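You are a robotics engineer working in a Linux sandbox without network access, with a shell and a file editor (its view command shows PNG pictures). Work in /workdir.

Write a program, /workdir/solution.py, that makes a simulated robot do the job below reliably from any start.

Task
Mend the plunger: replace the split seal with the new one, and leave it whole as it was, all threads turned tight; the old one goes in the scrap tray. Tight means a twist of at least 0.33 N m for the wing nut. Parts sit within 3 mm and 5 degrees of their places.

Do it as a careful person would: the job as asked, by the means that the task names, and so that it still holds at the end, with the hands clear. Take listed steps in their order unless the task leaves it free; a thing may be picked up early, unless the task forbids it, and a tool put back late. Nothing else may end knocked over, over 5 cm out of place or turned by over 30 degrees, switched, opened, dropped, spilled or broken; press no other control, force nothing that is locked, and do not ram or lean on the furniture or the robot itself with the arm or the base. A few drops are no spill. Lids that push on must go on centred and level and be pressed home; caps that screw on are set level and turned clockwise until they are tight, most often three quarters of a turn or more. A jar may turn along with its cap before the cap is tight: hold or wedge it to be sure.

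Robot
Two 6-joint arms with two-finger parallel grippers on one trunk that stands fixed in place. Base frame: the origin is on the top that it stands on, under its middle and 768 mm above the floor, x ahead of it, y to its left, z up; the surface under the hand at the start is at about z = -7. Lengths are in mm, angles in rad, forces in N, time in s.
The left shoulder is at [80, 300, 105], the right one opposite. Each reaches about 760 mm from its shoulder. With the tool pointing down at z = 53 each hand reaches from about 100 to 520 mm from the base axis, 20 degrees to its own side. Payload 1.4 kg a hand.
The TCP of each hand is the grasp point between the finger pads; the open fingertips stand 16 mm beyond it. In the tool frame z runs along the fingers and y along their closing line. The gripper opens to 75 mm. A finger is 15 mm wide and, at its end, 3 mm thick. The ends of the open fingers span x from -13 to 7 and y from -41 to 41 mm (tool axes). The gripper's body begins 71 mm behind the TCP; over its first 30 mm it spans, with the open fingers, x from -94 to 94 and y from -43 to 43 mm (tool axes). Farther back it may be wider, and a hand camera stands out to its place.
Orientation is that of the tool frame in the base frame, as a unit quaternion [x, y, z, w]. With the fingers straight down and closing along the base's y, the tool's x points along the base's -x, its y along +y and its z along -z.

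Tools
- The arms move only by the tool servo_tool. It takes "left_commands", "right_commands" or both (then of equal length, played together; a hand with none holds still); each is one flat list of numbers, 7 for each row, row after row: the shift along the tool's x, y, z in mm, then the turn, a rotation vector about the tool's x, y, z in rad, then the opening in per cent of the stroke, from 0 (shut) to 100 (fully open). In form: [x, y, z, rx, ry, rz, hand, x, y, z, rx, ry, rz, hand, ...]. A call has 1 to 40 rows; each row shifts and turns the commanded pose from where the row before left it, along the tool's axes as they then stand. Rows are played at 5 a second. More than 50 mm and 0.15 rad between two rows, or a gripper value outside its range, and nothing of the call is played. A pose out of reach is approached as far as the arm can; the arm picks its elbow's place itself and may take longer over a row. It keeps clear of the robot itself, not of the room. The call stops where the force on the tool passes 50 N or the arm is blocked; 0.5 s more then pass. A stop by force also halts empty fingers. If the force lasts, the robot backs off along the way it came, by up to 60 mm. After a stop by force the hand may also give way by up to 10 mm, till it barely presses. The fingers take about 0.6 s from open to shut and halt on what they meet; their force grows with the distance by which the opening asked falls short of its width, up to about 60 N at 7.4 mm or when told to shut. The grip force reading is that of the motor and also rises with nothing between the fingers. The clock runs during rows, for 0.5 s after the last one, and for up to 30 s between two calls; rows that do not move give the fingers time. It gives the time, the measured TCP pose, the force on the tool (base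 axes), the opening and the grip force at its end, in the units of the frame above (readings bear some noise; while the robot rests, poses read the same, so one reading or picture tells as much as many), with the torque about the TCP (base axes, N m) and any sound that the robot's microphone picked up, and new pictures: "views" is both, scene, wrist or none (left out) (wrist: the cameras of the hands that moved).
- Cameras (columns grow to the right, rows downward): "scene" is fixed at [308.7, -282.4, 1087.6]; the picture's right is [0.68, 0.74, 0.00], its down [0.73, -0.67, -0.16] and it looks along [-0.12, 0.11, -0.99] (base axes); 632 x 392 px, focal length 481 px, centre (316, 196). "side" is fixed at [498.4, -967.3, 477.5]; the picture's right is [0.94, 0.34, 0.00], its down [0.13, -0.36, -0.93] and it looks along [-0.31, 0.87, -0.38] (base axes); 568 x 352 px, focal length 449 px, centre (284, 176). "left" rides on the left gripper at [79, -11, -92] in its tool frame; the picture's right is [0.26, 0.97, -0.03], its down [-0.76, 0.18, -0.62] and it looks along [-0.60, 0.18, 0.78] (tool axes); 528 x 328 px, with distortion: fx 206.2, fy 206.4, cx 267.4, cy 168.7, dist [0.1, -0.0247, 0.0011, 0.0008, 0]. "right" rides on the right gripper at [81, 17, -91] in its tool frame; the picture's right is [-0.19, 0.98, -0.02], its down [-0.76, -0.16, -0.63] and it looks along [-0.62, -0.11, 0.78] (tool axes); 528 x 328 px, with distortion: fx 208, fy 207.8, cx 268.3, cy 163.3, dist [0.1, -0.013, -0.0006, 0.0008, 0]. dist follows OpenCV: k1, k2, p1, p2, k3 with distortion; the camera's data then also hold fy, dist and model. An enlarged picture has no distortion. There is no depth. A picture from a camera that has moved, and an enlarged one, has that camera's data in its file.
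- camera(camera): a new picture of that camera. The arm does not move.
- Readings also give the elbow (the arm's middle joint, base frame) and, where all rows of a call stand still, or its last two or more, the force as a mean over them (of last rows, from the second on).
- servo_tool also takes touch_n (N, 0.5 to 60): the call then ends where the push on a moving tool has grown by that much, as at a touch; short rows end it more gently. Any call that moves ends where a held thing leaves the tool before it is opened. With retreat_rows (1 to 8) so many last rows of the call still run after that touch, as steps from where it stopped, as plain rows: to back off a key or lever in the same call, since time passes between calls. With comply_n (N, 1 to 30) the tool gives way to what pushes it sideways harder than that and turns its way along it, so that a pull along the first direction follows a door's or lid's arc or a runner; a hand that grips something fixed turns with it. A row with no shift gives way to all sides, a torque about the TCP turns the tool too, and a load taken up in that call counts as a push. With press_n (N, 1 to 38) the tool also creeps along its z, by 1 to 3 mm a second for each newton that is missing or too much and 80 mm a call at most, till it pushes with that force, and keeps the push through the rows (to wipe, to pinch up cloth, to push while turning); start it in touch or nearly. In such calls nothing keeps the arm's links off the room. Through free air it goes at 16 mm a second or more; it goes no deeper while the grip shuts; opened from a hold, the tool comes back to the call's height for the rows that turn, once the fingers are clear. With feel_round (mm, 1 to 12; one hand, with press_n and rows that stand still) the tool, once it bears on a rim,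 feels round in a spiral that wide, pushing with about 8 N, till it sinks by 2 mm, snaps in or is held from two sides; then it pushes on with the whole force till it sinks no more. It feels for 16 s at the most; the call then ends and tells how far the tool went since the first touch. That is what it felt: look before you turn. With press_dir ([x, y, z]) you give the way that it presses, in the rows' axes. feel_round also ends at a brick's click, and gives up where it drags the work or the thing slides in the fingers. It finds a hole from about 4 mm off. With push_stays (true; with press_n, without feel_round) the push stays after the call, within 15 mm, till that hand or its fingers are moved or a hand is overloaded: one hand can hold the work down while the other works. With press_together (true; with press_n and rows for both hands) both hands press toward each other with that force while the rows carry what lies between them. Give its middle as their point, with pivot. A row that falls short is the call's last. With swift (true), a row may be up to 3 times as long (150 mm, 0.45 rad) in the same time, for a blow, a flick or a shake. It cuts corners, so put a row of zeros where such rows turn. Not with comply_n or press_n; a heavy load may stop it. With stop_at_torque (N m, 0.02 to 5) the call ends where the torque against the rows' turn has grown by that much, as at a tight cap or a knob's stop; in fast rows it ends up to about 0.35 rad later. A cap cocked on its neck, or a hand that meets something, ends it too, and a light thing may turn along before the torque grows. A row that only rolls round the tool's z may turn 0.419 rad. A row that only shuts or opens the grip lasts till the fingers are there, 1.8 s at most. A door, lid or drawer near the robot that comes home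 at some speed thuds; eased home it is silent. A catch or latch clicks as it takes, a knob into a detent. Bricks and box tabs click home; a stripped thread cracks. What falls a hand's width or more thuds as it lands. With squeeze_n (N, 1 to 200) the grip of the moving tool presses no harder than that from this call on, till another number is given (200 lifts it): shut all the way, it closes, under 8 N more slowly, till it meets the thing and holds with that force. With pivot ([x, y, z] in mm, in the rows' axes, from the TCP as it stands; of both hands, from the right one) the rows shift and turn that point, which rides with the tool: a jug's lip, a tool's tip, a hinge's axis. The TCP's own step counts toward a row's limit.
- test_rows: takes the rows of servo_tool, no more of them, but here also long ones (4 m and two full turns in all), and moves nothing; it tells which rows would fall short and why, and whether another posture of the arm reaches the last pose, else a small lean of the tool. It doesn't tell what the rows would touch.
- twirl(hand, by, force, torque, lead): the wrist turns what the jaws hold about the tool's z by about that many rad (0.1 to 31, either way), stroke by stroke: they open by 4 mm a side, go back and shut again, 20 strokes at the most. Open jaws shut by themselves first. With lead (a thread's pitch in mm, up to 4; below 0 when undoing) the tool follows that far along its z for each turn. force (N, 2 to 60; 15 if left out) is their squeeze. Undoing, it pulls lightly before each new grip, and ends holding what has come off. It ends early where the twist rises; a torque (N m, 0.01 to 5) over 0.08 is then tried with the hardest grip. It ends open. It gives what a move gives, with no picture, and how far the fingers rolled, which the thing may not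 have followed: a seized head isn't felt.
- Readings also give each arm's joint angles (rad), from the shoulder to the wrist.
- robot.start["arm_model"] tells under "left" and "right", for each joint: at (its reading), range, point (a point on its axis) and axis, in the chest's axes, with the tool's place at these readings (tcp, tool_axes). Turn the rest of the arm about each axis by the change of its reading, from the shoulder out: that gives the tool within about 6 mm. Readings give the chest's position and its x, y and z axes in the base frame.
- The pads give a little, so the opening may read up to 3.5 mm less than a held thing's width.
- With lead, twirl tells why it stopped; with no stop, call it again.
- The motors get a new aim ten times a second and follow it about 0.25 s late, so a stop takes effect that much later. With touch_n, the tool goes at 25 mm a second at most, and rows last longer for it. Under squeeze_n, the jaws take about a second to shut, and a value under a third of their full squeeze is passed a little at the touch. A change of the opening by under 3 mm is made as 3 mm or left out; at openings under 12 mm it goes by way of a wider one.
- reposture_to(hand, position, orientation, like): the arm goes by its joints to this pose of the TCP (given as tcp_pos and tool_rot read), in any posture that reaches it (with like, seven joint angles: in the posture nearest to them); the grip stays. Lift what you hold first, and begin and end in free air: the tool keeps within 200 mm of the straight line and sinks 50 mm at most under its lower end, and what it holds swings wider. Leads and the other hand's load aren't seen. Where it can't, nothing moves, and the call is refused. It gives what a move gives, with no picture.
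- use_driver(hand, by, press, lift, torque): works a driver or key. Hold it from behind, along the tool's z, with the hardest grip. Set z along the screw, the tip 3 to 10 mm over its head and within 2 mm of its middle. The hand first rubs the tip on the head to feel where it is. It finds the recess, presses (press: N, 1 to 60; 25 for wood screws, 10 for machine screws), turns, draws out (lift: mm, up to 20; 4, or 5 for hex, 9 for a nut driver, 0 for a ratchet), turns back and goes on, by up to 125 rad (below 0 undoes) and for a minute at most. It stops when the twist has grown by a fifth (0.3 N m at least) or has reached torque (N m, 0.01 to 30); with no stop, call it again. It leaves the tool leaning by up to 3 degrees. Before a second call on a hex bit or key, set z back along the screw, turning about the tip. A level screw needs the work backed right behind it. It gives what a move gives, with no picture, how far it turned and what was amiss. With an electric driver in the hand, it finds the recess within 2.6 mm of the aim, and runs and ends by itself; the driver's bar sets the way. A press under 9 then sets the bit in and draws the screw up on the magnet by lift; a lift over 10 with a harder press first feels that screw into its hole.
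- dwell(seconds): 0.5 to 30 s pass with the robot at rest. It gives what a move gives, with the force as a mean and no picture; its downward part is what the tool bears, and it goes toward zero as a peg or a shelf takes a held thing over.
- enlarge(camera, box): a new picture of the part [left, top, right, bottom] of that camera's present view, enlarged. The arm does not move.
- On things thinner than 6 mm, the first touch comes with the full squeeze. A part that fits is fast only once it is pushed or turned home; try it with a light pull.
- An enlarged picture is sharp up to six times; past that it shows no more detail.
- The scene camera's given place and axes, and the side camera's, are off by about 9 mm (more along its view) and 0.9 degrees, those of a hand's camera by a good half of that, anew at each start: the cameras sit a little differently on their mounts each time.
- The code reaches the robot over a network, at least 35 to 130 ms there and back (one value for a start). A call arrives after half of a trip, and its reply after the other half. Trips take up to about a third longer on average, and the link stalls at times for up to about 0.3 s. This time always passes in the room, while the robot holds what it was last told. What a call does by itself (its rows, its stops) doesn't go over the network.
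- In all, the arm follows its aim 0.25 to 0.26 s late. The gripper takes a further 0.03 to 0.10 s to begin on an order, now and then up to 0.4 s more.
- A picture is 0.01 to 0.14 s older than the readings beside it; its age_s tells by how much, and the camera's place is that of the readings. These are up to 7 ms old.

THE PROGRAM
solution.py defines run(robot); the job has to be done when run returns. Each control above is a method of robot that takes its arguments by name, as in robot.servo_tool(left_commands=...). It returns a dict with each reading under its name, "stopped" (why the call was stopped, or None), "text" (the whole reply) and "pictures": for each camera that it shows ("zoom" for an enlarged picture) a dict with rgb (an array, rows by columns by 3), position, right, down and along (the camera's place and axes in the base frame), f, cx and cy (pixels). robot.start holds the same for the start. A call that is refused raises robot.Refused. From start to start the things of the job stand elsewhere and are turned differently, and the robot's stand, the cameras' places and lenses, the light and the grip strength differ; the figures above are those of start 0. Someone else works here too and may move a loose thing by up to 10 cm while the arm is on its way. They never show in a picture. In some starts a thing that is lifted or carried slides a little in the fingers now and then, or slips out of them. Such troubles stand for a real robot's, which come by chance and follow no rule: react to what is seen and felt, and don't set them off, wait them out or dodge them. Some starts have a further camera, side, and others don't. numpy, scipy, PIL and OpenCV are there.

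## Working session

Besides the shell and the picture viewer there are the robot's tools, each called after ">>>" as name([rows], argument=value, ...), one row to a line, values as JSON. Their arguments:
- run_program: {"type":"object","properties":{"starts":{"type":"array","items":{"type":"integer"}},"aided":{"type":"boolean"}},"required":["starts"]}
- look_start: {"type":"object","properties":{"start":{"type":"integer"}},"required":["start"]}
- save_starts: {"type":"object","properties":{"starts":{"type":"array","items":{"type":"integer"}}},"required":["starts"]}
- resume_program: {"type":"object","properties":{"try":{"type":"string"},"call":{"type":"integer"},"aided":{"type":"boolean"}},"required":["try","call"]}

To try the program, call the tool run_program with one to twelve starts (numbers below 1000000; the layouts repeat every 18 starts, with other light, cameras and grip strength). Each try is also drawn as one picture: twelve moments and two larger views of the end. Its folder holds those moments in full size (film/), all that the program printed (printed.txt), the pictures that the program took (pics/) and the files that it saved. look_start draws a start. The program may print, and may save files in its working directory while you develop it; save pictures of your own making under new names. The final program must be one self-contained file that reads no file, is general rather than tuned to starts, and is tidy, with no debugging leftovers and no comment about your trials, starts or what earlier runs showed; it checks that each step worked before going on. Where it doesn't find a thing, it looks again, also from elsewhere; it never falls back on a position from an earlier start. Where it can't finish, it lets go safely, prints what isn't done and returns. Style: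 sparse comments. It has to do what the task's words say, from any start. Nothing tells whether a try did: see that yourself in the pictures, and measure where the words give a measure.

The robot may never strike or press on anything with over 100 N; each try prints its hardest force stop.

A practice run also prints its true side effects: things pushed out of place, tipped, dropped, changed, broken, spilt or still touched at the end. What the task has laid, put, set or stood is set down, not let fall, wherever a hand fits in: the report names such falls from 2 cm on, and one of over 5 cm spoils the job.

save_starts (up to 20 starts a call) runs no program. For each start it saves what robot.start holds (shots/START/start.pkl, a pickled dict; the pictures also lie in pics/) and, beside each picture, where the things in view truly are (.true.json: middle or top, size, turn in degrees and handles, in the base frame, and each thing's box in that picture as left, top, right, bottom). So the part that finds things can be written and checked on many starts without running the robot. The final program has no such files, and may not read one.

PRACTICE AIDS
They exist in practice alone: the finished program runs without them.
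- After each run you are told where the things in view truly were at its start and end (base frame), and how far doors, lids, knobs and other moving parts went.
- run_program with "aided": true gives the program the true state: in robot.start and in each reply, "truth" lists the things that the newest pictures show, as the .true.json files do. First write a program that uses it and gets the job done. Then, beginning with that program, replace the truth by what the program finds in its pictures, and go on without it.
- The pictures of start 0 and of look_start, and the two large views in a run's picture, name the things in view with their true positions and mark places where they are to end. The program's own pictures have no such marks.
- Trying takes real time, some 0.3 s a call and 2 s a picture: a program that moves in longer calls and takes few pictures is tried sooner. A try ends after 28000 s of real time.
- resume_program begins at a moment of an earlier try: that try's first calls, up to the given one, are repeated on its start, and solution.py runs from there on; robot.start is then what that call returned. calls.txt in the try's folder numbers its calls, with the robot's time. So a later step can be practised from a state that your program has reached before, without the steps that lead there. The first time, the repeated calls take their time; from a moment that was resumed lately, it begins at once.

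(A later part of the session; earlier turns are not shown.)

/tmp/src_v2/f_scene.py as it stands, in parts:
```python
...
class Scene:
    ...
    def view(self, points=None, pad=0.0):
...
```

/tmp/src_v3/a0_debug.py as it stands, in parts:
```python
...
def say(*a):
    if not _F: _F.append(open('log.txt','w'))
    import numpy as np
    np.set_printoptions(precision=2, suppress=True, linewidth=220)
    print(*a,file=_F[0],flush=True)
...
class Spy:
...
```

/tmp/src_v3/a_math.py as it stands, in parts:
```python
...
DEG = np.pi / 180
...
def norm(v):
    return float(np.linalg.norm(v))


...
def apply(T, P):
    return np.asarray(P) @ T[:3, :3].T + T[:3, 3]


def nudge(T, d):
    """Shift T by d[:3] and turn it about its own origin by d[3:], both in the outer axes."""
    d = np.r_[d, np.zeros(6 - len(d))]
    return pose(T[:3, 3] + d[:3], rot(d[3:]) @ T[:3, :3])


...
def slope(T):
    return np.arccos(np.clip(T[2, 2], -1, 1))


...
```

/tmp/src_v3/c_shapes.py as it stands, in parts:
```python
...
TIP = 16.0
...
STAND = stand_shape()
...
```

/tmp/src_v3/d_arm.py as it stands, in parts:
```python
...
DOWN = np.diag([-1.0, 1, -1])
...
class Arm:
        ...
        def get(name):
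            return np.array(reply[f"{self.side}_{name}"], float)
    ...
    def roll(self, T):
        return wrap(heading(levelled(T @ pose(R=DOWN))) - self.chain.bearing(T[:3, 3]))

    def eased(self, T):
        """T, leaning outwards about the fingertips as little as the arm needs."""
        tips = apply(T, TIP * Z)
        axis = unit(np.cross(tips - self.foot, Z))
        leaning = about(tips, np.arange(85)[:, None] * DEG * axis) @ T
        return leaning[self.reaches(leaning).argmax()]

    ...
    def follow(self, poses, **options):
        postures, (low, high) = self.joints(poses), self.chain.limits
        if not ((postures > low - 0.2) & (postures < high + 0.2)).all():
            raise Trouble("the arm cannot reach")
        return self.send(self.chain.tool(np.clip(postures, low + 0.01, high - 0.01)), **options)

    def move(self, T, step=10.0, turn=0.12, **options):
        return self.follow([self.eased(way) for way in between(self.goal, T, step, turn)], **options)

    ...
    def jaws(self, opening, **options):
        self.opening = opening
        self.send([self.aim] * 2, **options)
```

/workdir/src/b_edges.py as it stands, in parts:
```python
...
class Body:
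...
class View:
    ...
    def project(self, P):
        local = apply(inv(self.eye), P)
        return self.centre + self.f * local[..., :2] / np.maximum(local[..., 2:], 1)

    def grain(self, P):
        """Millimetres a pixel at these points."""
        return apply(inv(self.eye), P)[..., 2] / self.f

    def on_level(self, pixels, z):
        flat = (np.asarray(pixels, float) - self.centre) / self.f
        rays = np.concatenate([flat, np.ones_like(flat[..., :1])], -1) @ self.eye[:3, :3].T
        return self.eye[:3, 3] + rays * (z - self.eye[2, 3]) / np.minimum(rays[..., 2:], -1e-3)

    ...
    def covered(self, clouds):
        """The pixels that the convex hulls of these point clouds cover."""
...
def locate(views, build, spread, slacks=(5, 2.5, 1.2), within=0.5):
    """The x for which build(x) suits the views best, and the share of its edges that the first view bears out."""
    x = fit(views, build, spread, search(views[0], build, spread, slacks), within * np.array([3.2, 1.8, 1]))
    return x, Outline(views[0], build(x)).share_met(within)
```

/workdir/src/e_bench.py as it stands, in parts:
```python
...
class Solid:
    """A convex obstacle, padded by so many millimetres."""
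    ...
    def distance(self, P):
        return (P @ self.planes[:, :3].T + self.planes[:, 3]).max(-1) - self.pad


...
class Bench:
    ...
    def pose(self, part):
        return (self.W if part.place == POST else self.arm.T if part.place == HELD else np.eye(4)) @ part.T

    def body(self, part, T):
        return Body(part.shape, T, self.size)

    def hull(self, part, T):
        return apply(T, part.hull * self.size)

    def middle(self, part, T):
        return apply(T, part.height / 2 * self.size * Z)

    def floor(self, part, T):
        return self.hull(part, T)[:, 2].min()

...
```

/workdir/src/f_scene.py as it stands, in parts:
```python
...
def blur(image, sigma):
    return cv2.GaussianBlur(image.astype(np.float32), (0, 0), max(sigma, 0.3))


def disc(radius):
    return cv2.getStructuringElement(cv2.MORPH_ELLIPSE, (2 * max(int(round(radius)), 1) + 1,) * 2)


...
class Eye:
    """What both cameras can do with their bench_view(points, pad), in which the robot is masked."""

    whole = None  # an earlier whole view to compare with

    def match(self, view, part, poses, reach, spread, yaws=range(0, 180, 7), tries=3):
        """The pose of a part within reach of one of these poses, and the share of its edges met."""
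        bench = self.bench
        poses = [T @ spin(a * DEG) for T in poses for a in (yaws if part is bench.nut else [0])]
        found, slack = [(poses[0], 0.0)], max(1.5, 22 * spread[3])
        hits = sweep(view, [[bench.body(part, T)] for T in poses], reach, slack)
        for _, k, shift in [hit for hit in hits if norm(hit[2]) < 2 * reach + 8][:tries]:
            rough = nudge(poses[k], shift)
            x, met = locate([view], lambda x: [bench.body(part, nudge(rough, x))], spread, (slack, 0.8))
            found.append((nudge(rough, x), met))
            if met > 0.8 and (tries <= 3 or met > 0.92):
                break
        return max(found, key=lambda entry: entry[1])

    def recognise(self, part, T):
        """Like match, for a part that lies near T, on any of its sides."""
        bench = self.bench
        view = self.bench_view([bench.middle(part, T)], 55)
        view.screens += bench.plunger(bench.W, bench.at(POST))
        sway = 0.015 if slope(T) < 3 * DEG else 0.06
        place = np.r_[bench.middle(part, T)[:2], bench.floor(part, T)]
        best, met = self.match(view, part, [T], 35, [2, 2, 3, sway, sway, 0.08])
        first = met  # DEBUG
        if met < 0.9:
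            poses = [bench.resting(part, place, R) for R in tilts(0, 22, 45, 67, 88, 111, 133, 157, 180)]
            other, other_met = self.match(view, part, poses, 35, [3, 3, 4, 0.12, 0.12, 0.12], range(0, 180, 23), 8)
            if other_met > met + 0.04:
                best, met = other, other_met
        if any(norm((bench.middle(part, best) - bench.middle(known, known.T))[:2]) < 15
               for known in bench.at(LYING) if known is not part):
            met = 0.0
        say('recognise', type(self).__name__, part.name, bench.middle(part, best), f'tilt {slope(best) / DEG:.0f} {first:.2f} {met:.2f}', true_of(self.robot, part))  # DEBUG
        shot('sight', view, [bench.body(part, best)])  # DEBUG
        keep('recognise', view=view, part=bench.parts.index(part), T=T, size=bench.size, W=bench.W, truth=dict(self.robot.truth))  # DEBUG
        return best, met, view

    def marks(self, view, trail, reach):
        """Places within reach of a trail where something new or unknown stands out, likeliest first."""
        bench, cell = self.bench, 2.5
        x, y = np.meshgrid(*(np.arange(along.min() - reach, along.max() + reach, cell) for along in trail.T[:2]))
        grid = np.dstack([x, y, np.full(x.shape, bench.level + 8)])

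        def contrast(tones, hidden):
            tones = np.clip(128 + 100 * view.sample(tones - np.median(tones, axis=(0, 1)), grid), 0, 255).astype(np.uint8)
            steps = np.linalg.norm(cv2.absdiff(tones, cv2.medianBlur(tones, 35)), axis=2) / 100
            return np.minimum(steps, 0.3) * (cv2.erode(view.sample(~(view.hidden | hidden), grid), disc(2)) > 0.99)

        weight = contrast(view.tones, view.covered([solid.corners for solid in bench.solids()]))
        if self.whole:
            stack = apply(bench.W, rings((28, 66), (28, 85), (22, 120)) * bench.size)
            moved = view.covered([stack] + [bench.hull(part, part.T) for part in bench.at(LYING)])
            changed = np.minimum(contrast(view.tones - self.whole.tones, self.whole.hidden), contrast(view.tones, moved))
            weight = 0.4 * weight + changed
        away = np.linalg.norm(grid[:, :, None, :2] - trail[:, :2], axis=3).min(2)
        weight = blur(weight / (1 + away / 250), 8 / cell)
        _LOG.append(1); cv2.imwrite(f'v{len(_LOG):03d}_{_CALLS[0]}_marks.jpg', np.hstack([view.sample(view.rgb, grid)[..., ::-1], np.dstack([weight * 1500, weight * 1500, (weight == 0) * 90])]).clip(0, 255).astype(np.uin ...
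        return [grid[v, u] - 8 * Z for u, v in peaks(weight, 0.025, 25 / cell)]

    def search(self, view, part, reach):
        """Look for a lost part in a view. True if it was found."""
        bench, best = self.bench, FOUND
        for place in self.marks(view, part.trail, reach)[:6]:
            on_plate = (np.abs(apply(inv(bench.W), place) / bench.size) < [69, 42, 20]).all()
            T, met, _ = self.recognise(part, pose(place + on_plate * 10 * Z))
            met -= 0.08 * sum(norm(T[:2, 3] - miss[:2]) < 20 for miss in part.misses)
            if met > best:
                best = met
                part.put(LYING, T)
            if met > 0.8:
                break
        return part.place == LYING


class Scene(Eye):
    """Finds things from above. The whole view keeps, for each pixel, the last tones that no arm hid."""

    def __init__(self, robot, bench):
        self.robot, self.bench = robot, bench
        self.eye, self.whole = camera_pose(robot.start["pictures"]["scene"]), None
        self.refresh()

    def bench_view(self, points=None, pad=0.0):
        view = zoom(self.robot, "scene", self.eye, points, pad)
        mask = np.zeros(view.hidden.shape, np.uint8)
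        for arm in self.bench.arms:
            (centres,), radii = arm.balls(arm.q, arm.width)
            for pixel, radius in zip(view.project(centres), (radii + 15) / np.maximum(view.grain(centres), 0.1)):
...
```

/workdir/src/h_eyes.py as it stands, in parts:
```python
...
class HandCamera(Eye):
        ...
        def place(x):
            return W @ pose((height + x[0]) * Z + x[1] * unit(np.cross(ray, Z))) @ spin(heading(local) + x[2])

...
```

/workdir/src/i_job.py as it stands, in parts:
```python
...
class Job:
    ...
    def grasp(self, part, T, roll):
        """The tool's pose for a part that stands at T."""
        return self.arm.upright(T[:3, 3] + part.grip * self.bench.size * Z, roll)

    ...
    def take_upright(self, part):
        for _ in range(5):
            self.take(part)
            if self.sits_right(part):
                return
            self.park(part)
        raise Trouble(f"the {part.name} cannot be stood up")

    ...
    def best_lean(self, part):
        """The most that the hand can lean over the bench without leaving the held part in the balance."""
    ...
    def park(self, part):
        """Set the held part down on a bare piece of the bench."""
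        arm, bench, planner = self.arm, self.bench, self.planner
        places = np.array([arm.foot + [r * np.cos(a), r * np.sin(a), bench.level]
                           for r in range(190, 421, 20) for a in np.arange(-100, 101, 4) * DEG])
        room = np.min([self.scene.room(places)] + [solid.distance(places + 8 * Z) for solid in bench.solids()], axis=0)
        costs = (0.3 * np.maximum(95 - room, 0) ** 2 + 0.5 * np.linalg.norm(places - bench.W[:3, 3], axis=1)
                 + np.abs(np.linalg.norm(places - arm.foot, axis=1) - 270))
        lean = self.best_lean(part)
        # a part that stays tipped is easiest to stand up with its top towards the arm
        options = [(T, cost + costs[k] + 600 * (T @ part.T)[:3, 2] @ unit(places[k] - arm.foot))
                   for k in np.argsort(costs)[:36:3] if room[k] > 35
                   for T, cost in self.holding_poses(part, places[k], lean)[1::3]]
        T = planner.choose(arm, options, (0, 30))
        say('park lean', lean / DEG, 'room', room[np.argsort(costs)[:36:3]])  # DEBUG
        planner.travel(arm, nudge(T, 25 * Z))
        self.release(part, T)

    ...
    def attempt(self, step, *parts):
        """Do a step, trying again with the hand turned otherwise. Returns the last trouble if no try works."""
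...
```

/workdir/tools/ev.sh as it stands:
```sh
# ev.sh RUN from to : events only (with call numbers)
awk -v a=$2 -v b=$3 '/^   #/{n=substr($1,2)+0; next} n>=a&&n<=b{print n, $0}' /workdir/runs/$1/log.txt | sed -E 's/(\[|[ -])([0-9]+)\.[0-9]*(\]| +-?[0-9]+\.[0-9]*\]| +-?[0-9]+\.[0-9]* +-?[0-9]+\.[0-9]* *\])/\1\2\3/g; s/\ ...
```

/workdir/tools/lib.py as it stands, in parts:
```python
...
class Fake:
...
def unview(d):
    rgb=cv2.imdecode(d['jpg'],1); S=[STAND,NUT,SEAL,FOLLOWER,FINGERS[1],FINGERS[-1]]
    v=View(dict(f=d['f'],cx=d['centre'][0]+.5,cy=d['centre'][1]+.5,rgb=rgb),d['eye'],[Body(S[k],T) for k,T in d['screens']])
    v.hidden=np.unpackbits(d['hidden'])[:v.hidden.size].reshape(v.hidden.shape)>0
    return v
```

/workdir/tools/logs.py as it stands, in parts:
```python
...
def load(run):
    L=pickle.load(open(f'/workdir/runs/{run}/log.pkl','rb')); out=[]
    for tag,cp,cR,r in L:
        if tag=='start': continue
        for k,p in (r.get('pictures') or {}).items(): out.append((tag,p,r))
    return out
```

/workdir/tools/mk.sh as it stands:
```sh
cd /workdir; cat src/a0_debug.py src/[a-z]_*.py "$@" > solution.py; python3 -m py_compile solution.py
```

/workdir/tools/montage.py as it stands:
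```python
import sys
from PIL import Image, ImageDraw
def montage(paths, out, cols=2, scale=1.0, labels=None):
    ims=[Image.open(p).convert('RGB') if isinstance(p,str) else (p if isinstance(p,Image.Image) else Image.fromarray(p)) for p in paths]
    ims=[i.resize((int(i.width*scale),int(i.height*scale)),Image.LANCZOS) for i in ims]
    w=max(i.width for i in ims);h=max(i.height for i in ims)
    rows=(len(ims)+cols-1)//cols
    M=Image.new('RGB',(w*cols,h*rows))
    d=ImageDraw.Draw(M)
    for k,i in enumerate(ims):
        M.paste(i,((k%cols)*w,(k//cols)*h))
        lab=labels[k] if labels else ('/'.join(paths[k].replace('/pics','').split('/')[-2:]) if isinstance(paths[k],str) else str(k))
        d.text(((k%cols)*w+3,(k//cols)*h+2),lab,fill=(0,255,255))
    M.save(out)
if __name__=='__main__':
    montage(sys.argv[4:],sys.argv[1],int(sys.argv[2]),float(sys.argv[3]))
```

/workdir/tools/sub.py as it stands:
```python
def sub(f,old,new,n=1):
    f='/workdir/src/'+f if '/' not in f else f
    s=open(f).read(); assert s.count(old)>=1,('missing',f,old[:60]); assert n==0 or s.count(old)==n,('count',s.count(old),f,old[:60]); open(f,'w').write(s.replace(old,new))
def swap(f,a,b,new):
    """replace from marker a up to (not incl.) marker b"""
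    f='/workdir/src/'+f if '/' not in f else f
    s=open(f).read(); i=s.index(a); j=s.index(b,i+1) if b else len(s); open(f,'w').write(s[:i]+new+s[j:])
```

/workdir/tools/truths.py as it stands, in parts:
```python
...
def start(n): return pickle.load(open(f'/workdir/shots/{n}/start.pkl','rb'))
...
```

View /tmp/m.png

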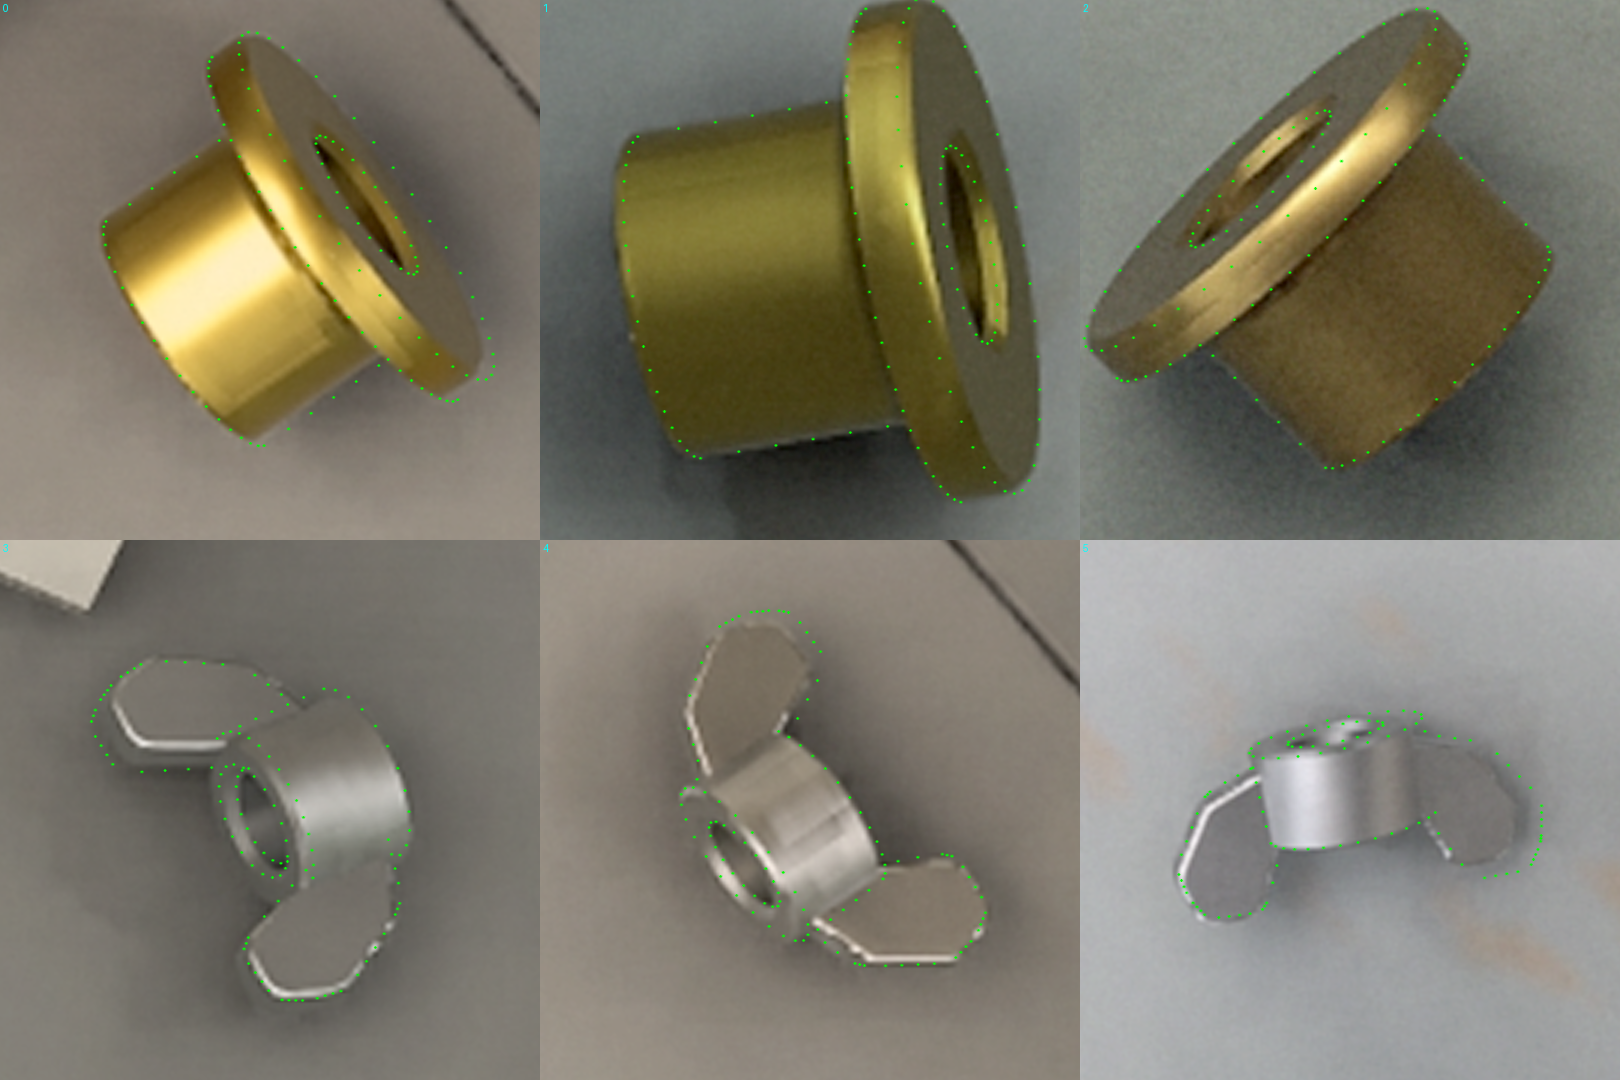

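```bash
cd /workdir
cat > /tmp/ed.py <<'E'
exec(open('/workdir/tools/sub.py').read())
sub('f_scene.py','''            x, met = locate([view], lambda x: [bench.body(part, nudge(rough, x))], spread, (slack, 0.8))
            found.append((nudge(rough, x), met))
''','''            x, met = locate([view], lambda x: [Body(part.shape, nudge(rough, x[:6]), bench.size * (1 + x[6]))],
                            [*spread, self.scale_doubt], (slack, 0.8))
            found.append((nudge(rough, x[:6]), met))
''')
sub('f_scene.py','''    whole = None  # an earlier whole view to compare with
''','''    whole = None  # an earlier whole view to compare with
    scale_doubt = 0.0001
''')
sub('f_scene.py','''the last tones that no arm hid."""

''','''the last tones that no arm hid."""

    scale_doubt = 0.02

''')
swap('f_scene.py','            if other_met > met + 0.04:',"        if any(norm((bench.middle(part, best)",'''            middle = bench.middle(part, other)
            grounded = view.on_level(view.project(middle), middle[2] + place[2] - bench.floor(part, other))
            other, other_met = self.match(view, part, [nudge(other, grounded - middle)], 2, [2, 2, 3, 0.06, 0.06, 0.1], [-20, 0, 20])
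            if other_met > met + 0.04:
                best, met = other, other_met
        met += 0.14 * self.stands_alone(view, bench.hull(part, best))
''')
sub('f_scene.py','''    def marks(self, view, trail, reach):''','''    def stands_alone(self, view, hull):
        """From 0 to 1, how free of edges the picture is around something."""
        away = cv2.distanceTransform((~view.covered([hull])).astype(np.uint8), cv2.DIST_L2, 3) * view.grain(hull).mean()
        around = (away > 3) & (away < 12) & ~view.hidden
        rough = np.linalg.norm(cv2.morphologyEx(blur(view.tones, 1), cv2.MORPH_GRADIENT, disc(2)), axis=2) > 0.12
        return max(1 - rough[around].mean() / 0.07, 0) if around.sum() > 500 else 0.0

    def marks(self, view, trail, reach):''')
sub('i_job.py','''        places = np.array([arm.foot + [r * np.cos(a), r * np.sin(a), bench.level]
                           for r in range(190, 421, 20) for''','''        lean = self.best_lean(part)
        # a part that stays tipped is easiest to stand up well out, with its top towards the arm
        nearest = 310 if slope(pose(R=DOWN) @ part.T) - lean > 60 * DEG else 190
        places = np.array([arm.foot + [r * np.cos(a), r * np.sin(a), bench.level]
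                           for r in range(nearest, 421, 20) for''')
sub('i_job.py','''        lean = self.best_lean(part)
        # a part that stays tipped is easiest to stand up with its top towards the arm
''','')
E
python3 /tmp/ed.py; cat > tools/t11.py <<'E'
# replay /tmp/cases.pkl (misses, falses, some hits)
exec(open('/workdir/tools/lib.py').read())
shot=keep=say=true_of=lambda *a,**k:None
from multiprocessing import Pool
C=pickle.load(open('/tmp/cases.pkl','rb')); C=[c for c in C if c[0]!='hit']+[c for c in C if c[0]=='hit'][::8]
def one(i):
    k,r,c,cam,d,l=C[i]
    e=Eye(); e.scale_doubt=Scene.scale_doubt if cam=='Scene' else e.scale_doubt
    e.bench=b=Bench(Fake(0)); b.size,b.W=d['size'],d['W']; v=unview(d['view']); v.screens=[s for s in v.screens if s.shape is not STAND]
    e.bench_view=lambda *a: v; e.robot=type('R',(),dict(truth=d['truth'])); part=b.parts[d['part']]
    tr=d['truth'].get('brass follower' if part.name=='follower' else part.name)
    if tr['centre'][2]>25: return None
    T,met,_=e.recognise(part,d['T']); p=b.middle(part,T)
    there=norm((p-tr['centre'])[:2])<20; other=[t['name'] for t in d['truth'].values() if t is not tr and 'centre' in t and norm((p-t['centre'])[:2])<20]
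    kind='right' if there and abs(slope(T)/DEG-tr['tilt'])<15 else 'tilt' if there else 'other' if other else 'wrong'
    return kind,f"{k[0]}{i}{cam[0]}{part.name[0]}:{met:.2f}/{e.stands_alone(v,b.hull(part,T)):.1f}"+(f"/{p[2]-tr['centre'][2]:.0f}" if kind=='right' else ''),met
with Pool(2) as p: R=[r for r in p.map(one,range(len(C))) if r]
for kind in ('right','tilt','other','wrong'): print(kind,*[r[1] for r in sorted(R,key=lambda r:r[2]) if r[0]==kind])
E
time OMP_NUM_THREADS=1 python3 tools/t11.py; sh tools/ev.sh 026_start14 517 560 120 | grep -v "travel" | awk '$2!="rec" || $(NF-5)>0.55' | head
```

```text
right m7Hs:0.46/0.0/-3 m6Hw:0.48/0.0/22 f3Hw:0.58/0.0/-4 m31Hw:0.58/0.4/11 m2Hw:0.67/0.0/5 h53Hf:0.67/0.0/-6 m35Sw:0.73/0.1/2 m26Hw:0.74/0.9/10 f5Hw:0.75/0.5/3 m49Hf:0.75/0.5/-2 h84Sw:0.76/0.1/2 m17Hw:0.77/1.0/12 m46Hw:0.77/1.0/-1 m4Sw:0.78/0.7/2 f32Hw:0.78/0.3/4 h72Hf:0.78/0.4/3 m20Hf:0.78/0.8/6 m47Sf:0.79/1.0/1 m23Sf:0.82/1.0/0 h73Hw:0.82/0.8/2 m45Sf:0.82/0.9/3 h81Hw:0.84/0.1/2 h82Hw:0.84/0.2/-1 h56Hw:0.84/0.2/1 h78Sw:0.84/0.0/2 h66Hf:0.86/0.0/-1 h68Hf:0.88/0.4/2 h76Sw:0.88/0.4/-1 m10Sw:0.89/0.9/3 h65Ss:0.89/0.0/1 h63Sw:0.90/0.0/-1 m25Sw:0.91/1.0/-1 h58Hw:0.91/0.0/-3 h52Hw:0.94/0.4/-4 h86Hw:0.95/1.0/-2 h71Hf:0.95/0.0/2 h57Hf:0.95/0.5/6 h62Hs:0.95/0.0/-0 h77Hf:0.96/0.7/-1 h74Hn:0.97/0.0/4 h59Hn:0.99/0.4/1 h55Hf:0.99/1.0/3 h70Hn:1.00/0.8/6 h67Hf:1.01/1.0/-1 h64Sw:1.02/1.0/1 h61Hn:1.02/0.5/2 h60Hf:1.03/1.0/-2 h69Hn:1.03/1.0/6 h54Hn:1.05/1.0/3 h83Sn:1.08/0.9/1 h75Sn:1.08/1.0/-1 h79Hn:1.09/1.0/4 h80Sn:1.10/1.0/1 h85Sn:1.11/1.0/1
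tilt f13Hn:0.68/0.7 f16Hn:0.72/0.0 m29Sw:0.72/0.4 f30Hw:0.78/1.0 f15Hn:1.05/0.8 f11Hn:1.06/1.0
other f8Sw:0.57/0.0 f24Sf:0.69/0.0
wrong f48Sf:0.43/0.0 f33Hw:0.51/0.0 f50Sf:0.54/0.0 f9Hw:0.56/0.1 m34Hw:0.58/0.0 f27Hw:0.60/0.0 f51Sf:0.62/0.0 f28Hw:0.86/0.0 f14Hn:1.04/1.0 f12Hn:1.07/1.0
525 rec hand wing nut [ 361 -182.83 8.73] tilt 79 0.36 0.63 TRUE [354, -188, 4] t90
525 rec hand wing nut [ 253 -116.43 5.79] tilt 125 0.37 0.59 TRUE [354, -188, 4] t90
525 choose [280 -97.06 120.69] -75 110 16
535 rec hand wing nut [ 357 -183.18 8.58] tilt 80 0.48 0.71 TRUE [354, -188, 4] t90
535 choose [ 361 -183.88 14.9 ] -30 1455 20
545 rec hand wing nut [ 357 -187.1 6.87] tilt 83 0.63 0.63 TRUE [354, -188, 4] t90
545 TROUBLE the wing nut is not where it should lie
548 choose [ 246 -522.15 175.69] 0 504 38
551 rec Scene wing nut [ 356 -183.92 13.77] tilt 88 0.33 0.63 TRUE [354, -188, 4] t90
551 choose [ 388 -238.64 120.69] -105 110 16
real	1m33.565s
user	2m57.629s
sys	0m0.834s
```

```bash
cd /workdir && python3 - <<'E'
import pickle,re,glob,sys
C=pickle.load(open('/tmp/cases.pkl','rb')); C=[c for c in C if c[0]!='hit']; fs=[]
for i in (11,12,14,15,28,24,27,51):
    k,r,c,cam,d,l=C[i]
    print(i,r,c,re.sub(' +',' ',l[10:])); fs+=glob.glob(f'/workdir/runs/{r}/v*_{c}_sight.jpg')[:1]
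open('/tmp/fs','w').write(' '.join(fs))
E
python3 tools/montage.py /tmp/m.png 4 0.75 $(cat /tmp/fs)
```

```text
11 026_start0 284 HandCamera new seal [201.38 43.37 7.88] tilt 179 0.22 0.92 TRUE [196.0, 59.0, 22.0] t126
12 026_start0 312 HandCamera new seal [211.21 38.07 8.14] tilt 179 0.16 0.93 TRUE [198.0, 58.0, 21.0] t128
14 026_start0 464 HandCamera new seal [210.36 35.12 8.02] tilt 179 0.14 0.90 TRUE [197.0, 59.0, 23.0] t126
15 026_start0 703 HandCamera new seal [195.27 41.76 8.14] tilt 179 0.15 0.93 TRUE [197.0, 58.0, 21.0] t130
28 026_start14 564 HandCamera wing nut [ 520.83 -210.47 8.26] tilt 153 0.46 0.84 TRUE [354.0, -188.0, 4.0] t90
24 026_start14 405 Scene follower [ 238.73 -483.58 9.4 ] tilt 166 0.22 0.61 TRUE [204.0, -166.0, 11.0] t110
27 026_start14 520 HandCamera wing nut [ 263.06 -118.43 13.71] tilt 60 0.42 0.61 TRUE [354.0, -188.0, 4.0] t90
51 026_start6 448 Scene follower [267.64 -43.55 16.3 ] tilt 83 0.20 0.65 TRUE [144.0, -15.0, 12.0] t111
```

View /tmp/m.png

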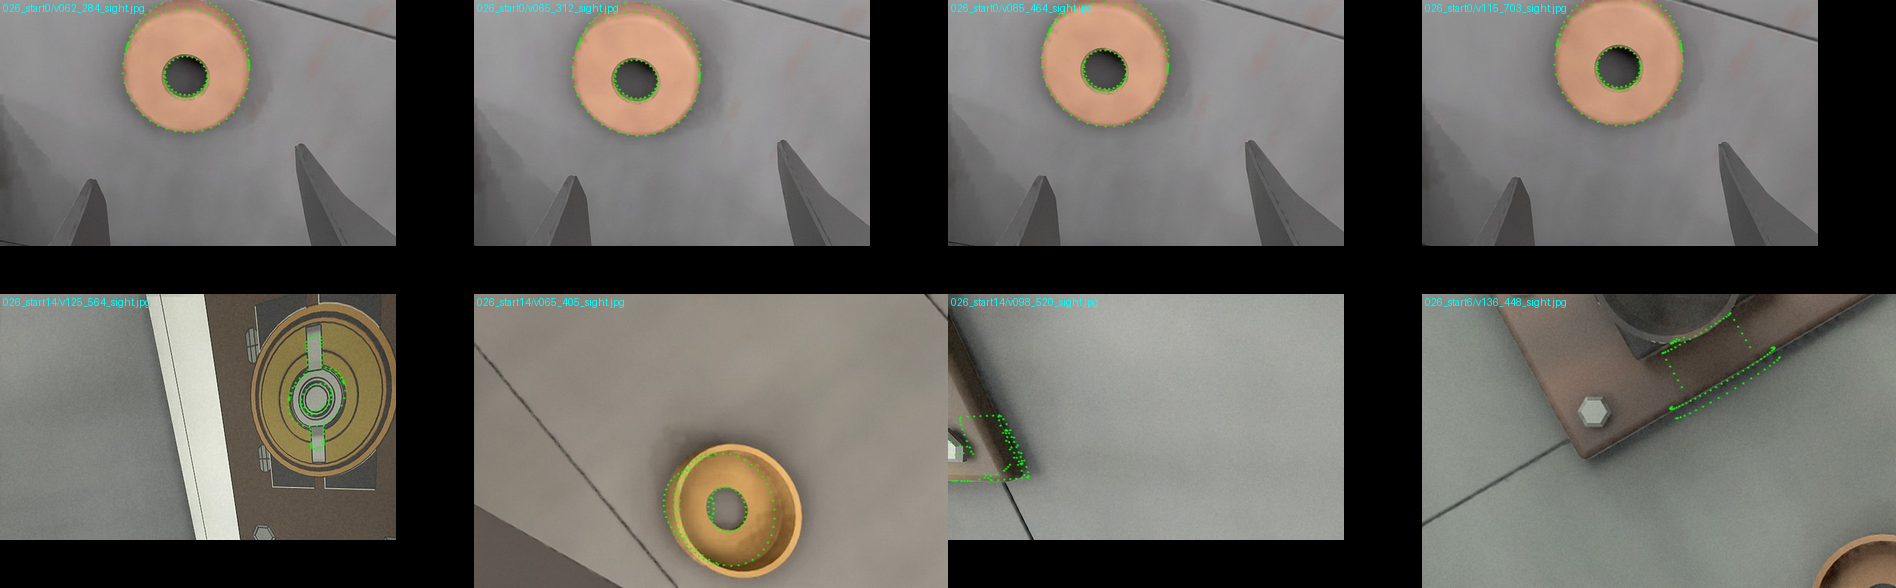

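```bash
cd /workdir && cat > /tmp/ed.py <<'E'
exec(open('/workdir/tools/sub.py').read())
sub('f_scene.py','bench.middle(known, known.T))[:2]) < 15','bench.middle(known, known.T))[:2]) < 22')
sub('f_scene.py','''            if met > best:
''','''            if bench.leaflet is not None and Solid("leaflet", bench.leaflet).distance(bench.middle(part, T) + 5 * Z) < 0:
                continue  # the leaflet shows drawings of the parts
            if met > best:
''')
sub('f_scene.py','''            if met > 0.8:
                break
        return part''','''            if met > 0.85:
                break
        return part''')
E
python3 /tmp/ed.py; cat > exp/x5.py <<'E'

# practice: how often does the seal stay on a finger?
def run(robot):
    robot=Spy(robot); job=Job(robot); b=job.bench; part=b.new
    dice=np.random.default_rng(int(abs(robot.start['pictures']['scene']['position'][0])*100))
    for step in [(job.survey,),(job.calibrate,),(job.seek,b.new)]:
        if job.attempt(*step): return
    arm=job.arm; n={20:[0,0],40:[0,0],60:[0,0]}; cures=[]
    D=part.width*b.size[0]
    def stuck():
        arm.jaws(D-14,squeeze_n=10); s=arm.width>D-9; arm.jaws(D+9); return s
    def block():
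        job.wish=dice.uniform(-1,1)
        job.take_upright(part); job.park(part)
        for k in range(9):
            sq=(20,40,60)[k%3]
            T=arm.eased(nudge(job.grasp(part,part.T,arm.roll(arm.goal)+dice.uniform(-.12,.12)),dice.uniform(-1,1,3)))
            arm.opening=D+12; arm.move(T); arm.jaws(0,squeeze_n=sq); w=arm.width
            arm.follow([nudge(T,z*Z) for z in (5,10,10,5,0,-4,-8,-8,-4,0)])
            arm.jaws(arm.width+12); arm.move(nudge(T,27*Z),6)
            n[sq][0]+=1; say('cycle',sq,D-w)
            if stuck():
                n[sq][1]+=1; shot('stuck',job.camera.view([apply(arm.T,TIP*Z)],45)); shot('stuck',job.scene.bench_view([apply(arm.T,TIP*Z)],60))
                for cure in ('again','press','press','drag','drag','none'):
                    if cure=='none': cures.append(cure); raise KeyError
                    arm.move(T)
                    if cure!='again': arm.move(nudge(T,-18*Z),3)
                    if cure=='drag': arm.jaws(75)
                    arm.move(nudge(T,27*Z),6)
                    if not stuck(): cures.append(cure); break
                return
    try:
        for _ in range(10):
            if job.attempt(block): break
    except KeyError: pass
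    print(n,cures)
E
sh tools/mk.sh exp/x5.py
```

```text
(no output)
```

>>> run_program(starts=[3,21,0,5,14,16], aided=true)

```text
start 3: the program ran to its end; ended at 1209 s after 818 calls; force stops 0; side effects: the hand isn't clear of pump cup; picture: runs/027_start3/film.png
truly, at the start (base frame, mm): new seal middle [255.0, -337.0, 4.0], turned -86.0 degrees; brass follower middle [333.0, -260.0, 96.0], turned -43.0 degrees; wing nut middle [333.0, -260.0, 123.0], turned -43.0 degrees; split seal middle [333.0, -260.0, 86.0], turned -43.0 degrees; pump scrap top [179.0, -171.0, -1.0], turned -23.0 degrees; soap box middle [405.0, 308.0, 26.0], turned -91.0 degrees; leaflet middle [536.0, -181.0, 130.0], turned -35.0 degrees; mosquito coil box middle [201.0, 444.0, 68.0], turned -56.0 degrees; scrap tray middle [179.0, -171.0, 8.0], turned -23.0 degrees
truly, at the end (base frame, mm): new seal middle [332.0, -445.0, 4.0], turned -3.0 degrees; brass follower middle [333.0, -260.0, 96.0], turned -43.0 degrees; wing nut middle [333.0, -260.0, 123.0], turned -43.0 degrees; split seal middle [333.0, -260.0, 86.0], turned -43.0 degrees; pump scrap top [179.0, -171.0, -1.0], turned -23.0 degrees; soap box middle [405.0, 308.0, 26.0], turned -91.0 degrees; mosquito coil box middle [201.0, 444.0, 68.0], turned -56.0 degrees; scrap tray middle [179.0, -171.0, 8.0], turned -23.0 degrees; leaflet middle [536.0, -181.0, 130.0], turned -35.0 degrees
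{20: [26, 0], 40: [26, 2], 60: [24, 1]} ['press', 'press', 'again']

start 21: the program ran to its end; ended at 1359 s after 883 calls; force stops 0; side effects: the hand isn't clear of pump cup; picture: runs/027_start21/film.png
truly, at the start (base frame, mm): new seal middle [255.0, -337.0, 4.0], turned -86.0 degrees; brass follower middle [333.0, -260.0, 96.0], turned -43.0 degrees; wing nut middle [333.0, -260.0, 123.0], turned -43.0 degrees; split seal middle [333.0, -260.0, 86.0], turned -43.0 degrees; pump scrap top [179.0, -171.0, -1.0], turned -23.0 degrees; soap box middle [405.0, 308.0, 26.0], turned -91.0 degrees; leaflet middle [536.0, -181.0, 130.0], turned -35.0 degrees; mosquito coil box middle [201.0, 444.0, 68.0], turned -56.0 degrees; scrap tray middle [179.0, -171.0, 8.0], turned -23.0 degrees
truly, at the end (base frame, mm): new seal middle [269.0, -470.0, 4.0], turned -44.0 degrees; brass follower middle [333.0, -260.0, 96.0], turned -43.0 degrees; wing nut middle [333.0, -260.0, 123.0], turned -43.0 degrees; split seal middle [333.0, -260.0, 86.0], turned -43.0 degrees; pump scrap top [179.0, -171.0, -1.0], turned -23.0 degrees; soap box middle [405.0, 308.0, 26.0], turned -91.0 degrees; mosquito coil box middle [201.0, 444.0, 68.0], turned -56.0 degrees; scrap tray middle [179.0, -171.0, 8.0], turned -23.0 degrees; leaflet middle [536.0, -181.0, 130.0], turned -35.0 degrees
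{20: [30, 0], 40: [30, 0], 60: [30, 0]} []

start 0: the program ran to its end; ended at 1298 s after 885 calls; force stops 0; side effects: the hand isn't clear of pump cup; picture: runs/027_start0/film.png
truly, at the start (base frame, mm): new seal middle [366.0, -375.0, 2.0], turned -122.0 degrees; brass follower middle [306.0, -184.0, 83.0], turned -48.0 degrees; wing nut middle [306.0, -184.0, 109.0], turned 113.0 degrees; split seal middle [306.0, -184.0, 75.0], turned -48.0 degrees; pump scrap top [123.0, -121.0, -3.0], turned -102.0 degrees; soap box middle [339.0, 490.0, 20.0], turned -7.0 degrees; leaflet middle [497.0, -87.0, 115.0], turned -48.0 degrees; mosquito coil box middle [266.0, 573.0, 58.0], turned -1.0 degrees; scrap tray middle [123.0, -121.0, 5.0], turned -102.0 degrees
truly, at the end (base frame, mm): new seal middle [275.0, -464.0, 2.0], turned -97.0 degrees; brass follower middle [306.0, -184.0, 83.0], turned -48.0 degrees; wing nut middle [306.0, -184.0, 109.0], turned 113.0 degrees; split seal middle [306.0, -184.0, 75.0], turned -48.0 degrees; pump scrap top [123.0, -121.0, -3.0], turned -102.0 degrees; soap box middle [339.0, 490.0, 20.0], turned -7.0 degrees; mosquito coil box middle [266.0, 573.0, 58.0], turned -1.0 degrees; scrap tray middle [123.0, -121.0, 5.0], turned -102.0 degrees; leaflet middle [497.0, -87.0, 115.0], turned -48.0 degrees
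{20: [30, 0], 40: [30, 0], 60: [30, 0]} []

start 5: the program ran to its end; ended at 1299 s after 889 calls; force stops 0; side effects: the hand isn't clear of pump cup; picture: runs/027_start5/film.png
truly, at the start (base frame, mm): new seal middle [408.0, -297.0, 1.0], turned 65.0 degrees; brass follower middle [337.0, -205.0, 83.0], turned -46.0 degrees; wing nut middle [337.0, -205.0, 107.0], turned 31.0 degrees; split seal middle [337.0, -205.0, 74.0], turned -46.0 degrees; pump scrap top [185.0, -127.0, -3.0], turned -13.0 degrees; soap box middle [415.0, 374.0, 26.0], turned 3.0 degrees; mosquito coil box middle [303.0, 506.0, 59.0], turned -83.0 degrees; leaflet middle [550.0, -96.0, 132.0], turned -34.0 degrees; scrap tray middle [185.0, -127.0, 7.0], turned -13.0 degrees
truly, at the end (base frame, mm): new seal middle [309.0, -367.0, 1.0], turned 30.0 degrees; brass follower middle [337.0, -205.0, 83.0], turned -46.0 degrees; wing nut middle [337.0, -205.0, 107.0], turned 31.0 degrees; split seal middle [337.0, -205.0, 74.0], turned -46.0 degrees; pump scrap top [185.0, -127.0, -3.0], turned -13.0 degrees; soap box middle [415.0, 374.0, 26.0], turned 3.0 degrees; mosquito coil box middle [303.0, 506.0, 59.0], turned -83.0 degrees; scrap tray middle [185.0, -127.0, 7.0], turned -13.0 degrees; leaflet middle [550.0, -96.0, 132.0], turned -34.0 degrees
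{20: [30, 0], 40: [30, 0], 60: [30, 0]} []

start 14: the program ran to its end; ended at 1324 s after 900 calls; force stops 0; side effects: the hand isn't clear of pump cup; picture: runs/027_start14/film.png
truly, at the start (base frame, mm): new seal middle [215.0, -244.0, 3.0], turned -107.0 degrees; brass follower middle [220.0, -67.0, 70.0], turned -96.0 degrees; wing nut middle [220.0, -67.0, 90.0], turned -96.0 degrees; split seal middle [220.0, -67.0, 63.0], turned -96.0 degrees; pump scrap top [158.0, 85.0, -1.0], turned -118.0 degrees; soap box middle [618.0, 258.0, 22.0], turned -52.0 degrees; leaflet middle [534.0, -60.0, 116.0], turned -80.0 degrees; pump barrel middle [464.0, -580.0, 118.0], turned -123.0 degrees; mosquito coil box middle [664.0, 386.0, 13.0], turned -78.0 degrees; scrap tray middle [158.0, 85.0, 6.0], turned -118.0 degrees
truly, at the end (base frame, mm): new seal middle [334.0, -219.0, 3.0], turned 116.0 degrees; brass follower middle [220.0, -67.0, 70.0], turned -96.0 degrees; wing nut middle [220.0, -67.0, 90.0], turned -96.0 degrees; split seal middle [220.0, -67.0, 63.0], turned -96.0 degrees; pump scrap top [158.0, 85.0, -1.0], turned -118.0 degrees; soap box middle [618.0, 258.0, 22.0], turned -52.0 degrees; leaflet middle [534.0, -60.0, 116.0], turned -80.0 degrees; mosquito coil box middle [664.0, 386.0, 13.0], turned -78.0 degrees; scrap tray middle [158.0, 85.0, 6.0], turned -118.0 degrees; pump barrel middle [464.0, -580.0, 118.0], turned -123.0 degrees
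{20: [30, 0], 40: [30, 0], 60: [30, 0]} []

start 16: the program ran to its end; ended at 1362 s after 880 calls; force stops 0; side effects: the hand isn't clear of pump cup; picture: runs/027_start16/film.png
truly, at the start (base frame, mm): new seal middle [205.0, -226.0, 6.0], turned 170.0 degrees; brass follower middle [265.0, -31.0, 82.0], turned -87.0 degrees; wing nut middle [265.0, -31.0, 105.0], turned 68.0 degrees; split seal middle [265.0, -31.0, 74.0], turned -87.0 degrees; pump scrap top [306.0, 236.0, 2.0], turned -89.0 degrees; scrap tray middle [306.0, 236.0, 11.0], turned -89.0 degrees; soap box middle [714.0, 347.0, 28.0], turned -41.0 degrees; leaflet middle [591.0, 18.0, 132.0], turned -88.0 degrees; pump barrel middle [690.0, -442.0, 140.0], turned 175.0 degrees; mosquito coil box middle [719.0, 523.0, 62.0], turned -46.0 degrees
truly, at the end (base frame, mm): new seal middle [335.0, -229.0, 6.0], turned 150.0 degrees; brass follower middle [265.0, -31.0, 82.0], turned -87.0 degrees; wing nut middle [265.0, -31.0, 105.0], turned 68.0 degrees; split seal middle [265.0, -31.0, 74.0], turned -87.0 degrees; pump scrap top [306.0, 236.0, 2.0], turned -89.0 degrees; scrap tray middle [306.0, 236.0, 11.0], turned -89.0 degrees; soap box middle [714.0, 347.0, 28.0], turned -41.0 degrees; leaflet middle [591.0, 18.0, 132.0], turned -88.0 degrees; mosquito coil box middle [719.0, 523.0, 62.0], turned -46.0 degrees; pump barrel middle [690.0, -442.0, 140.0], turned 175.0 degrees
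{20: [30, 0], 40: [30, 0], 60: [30, 0]} []
```

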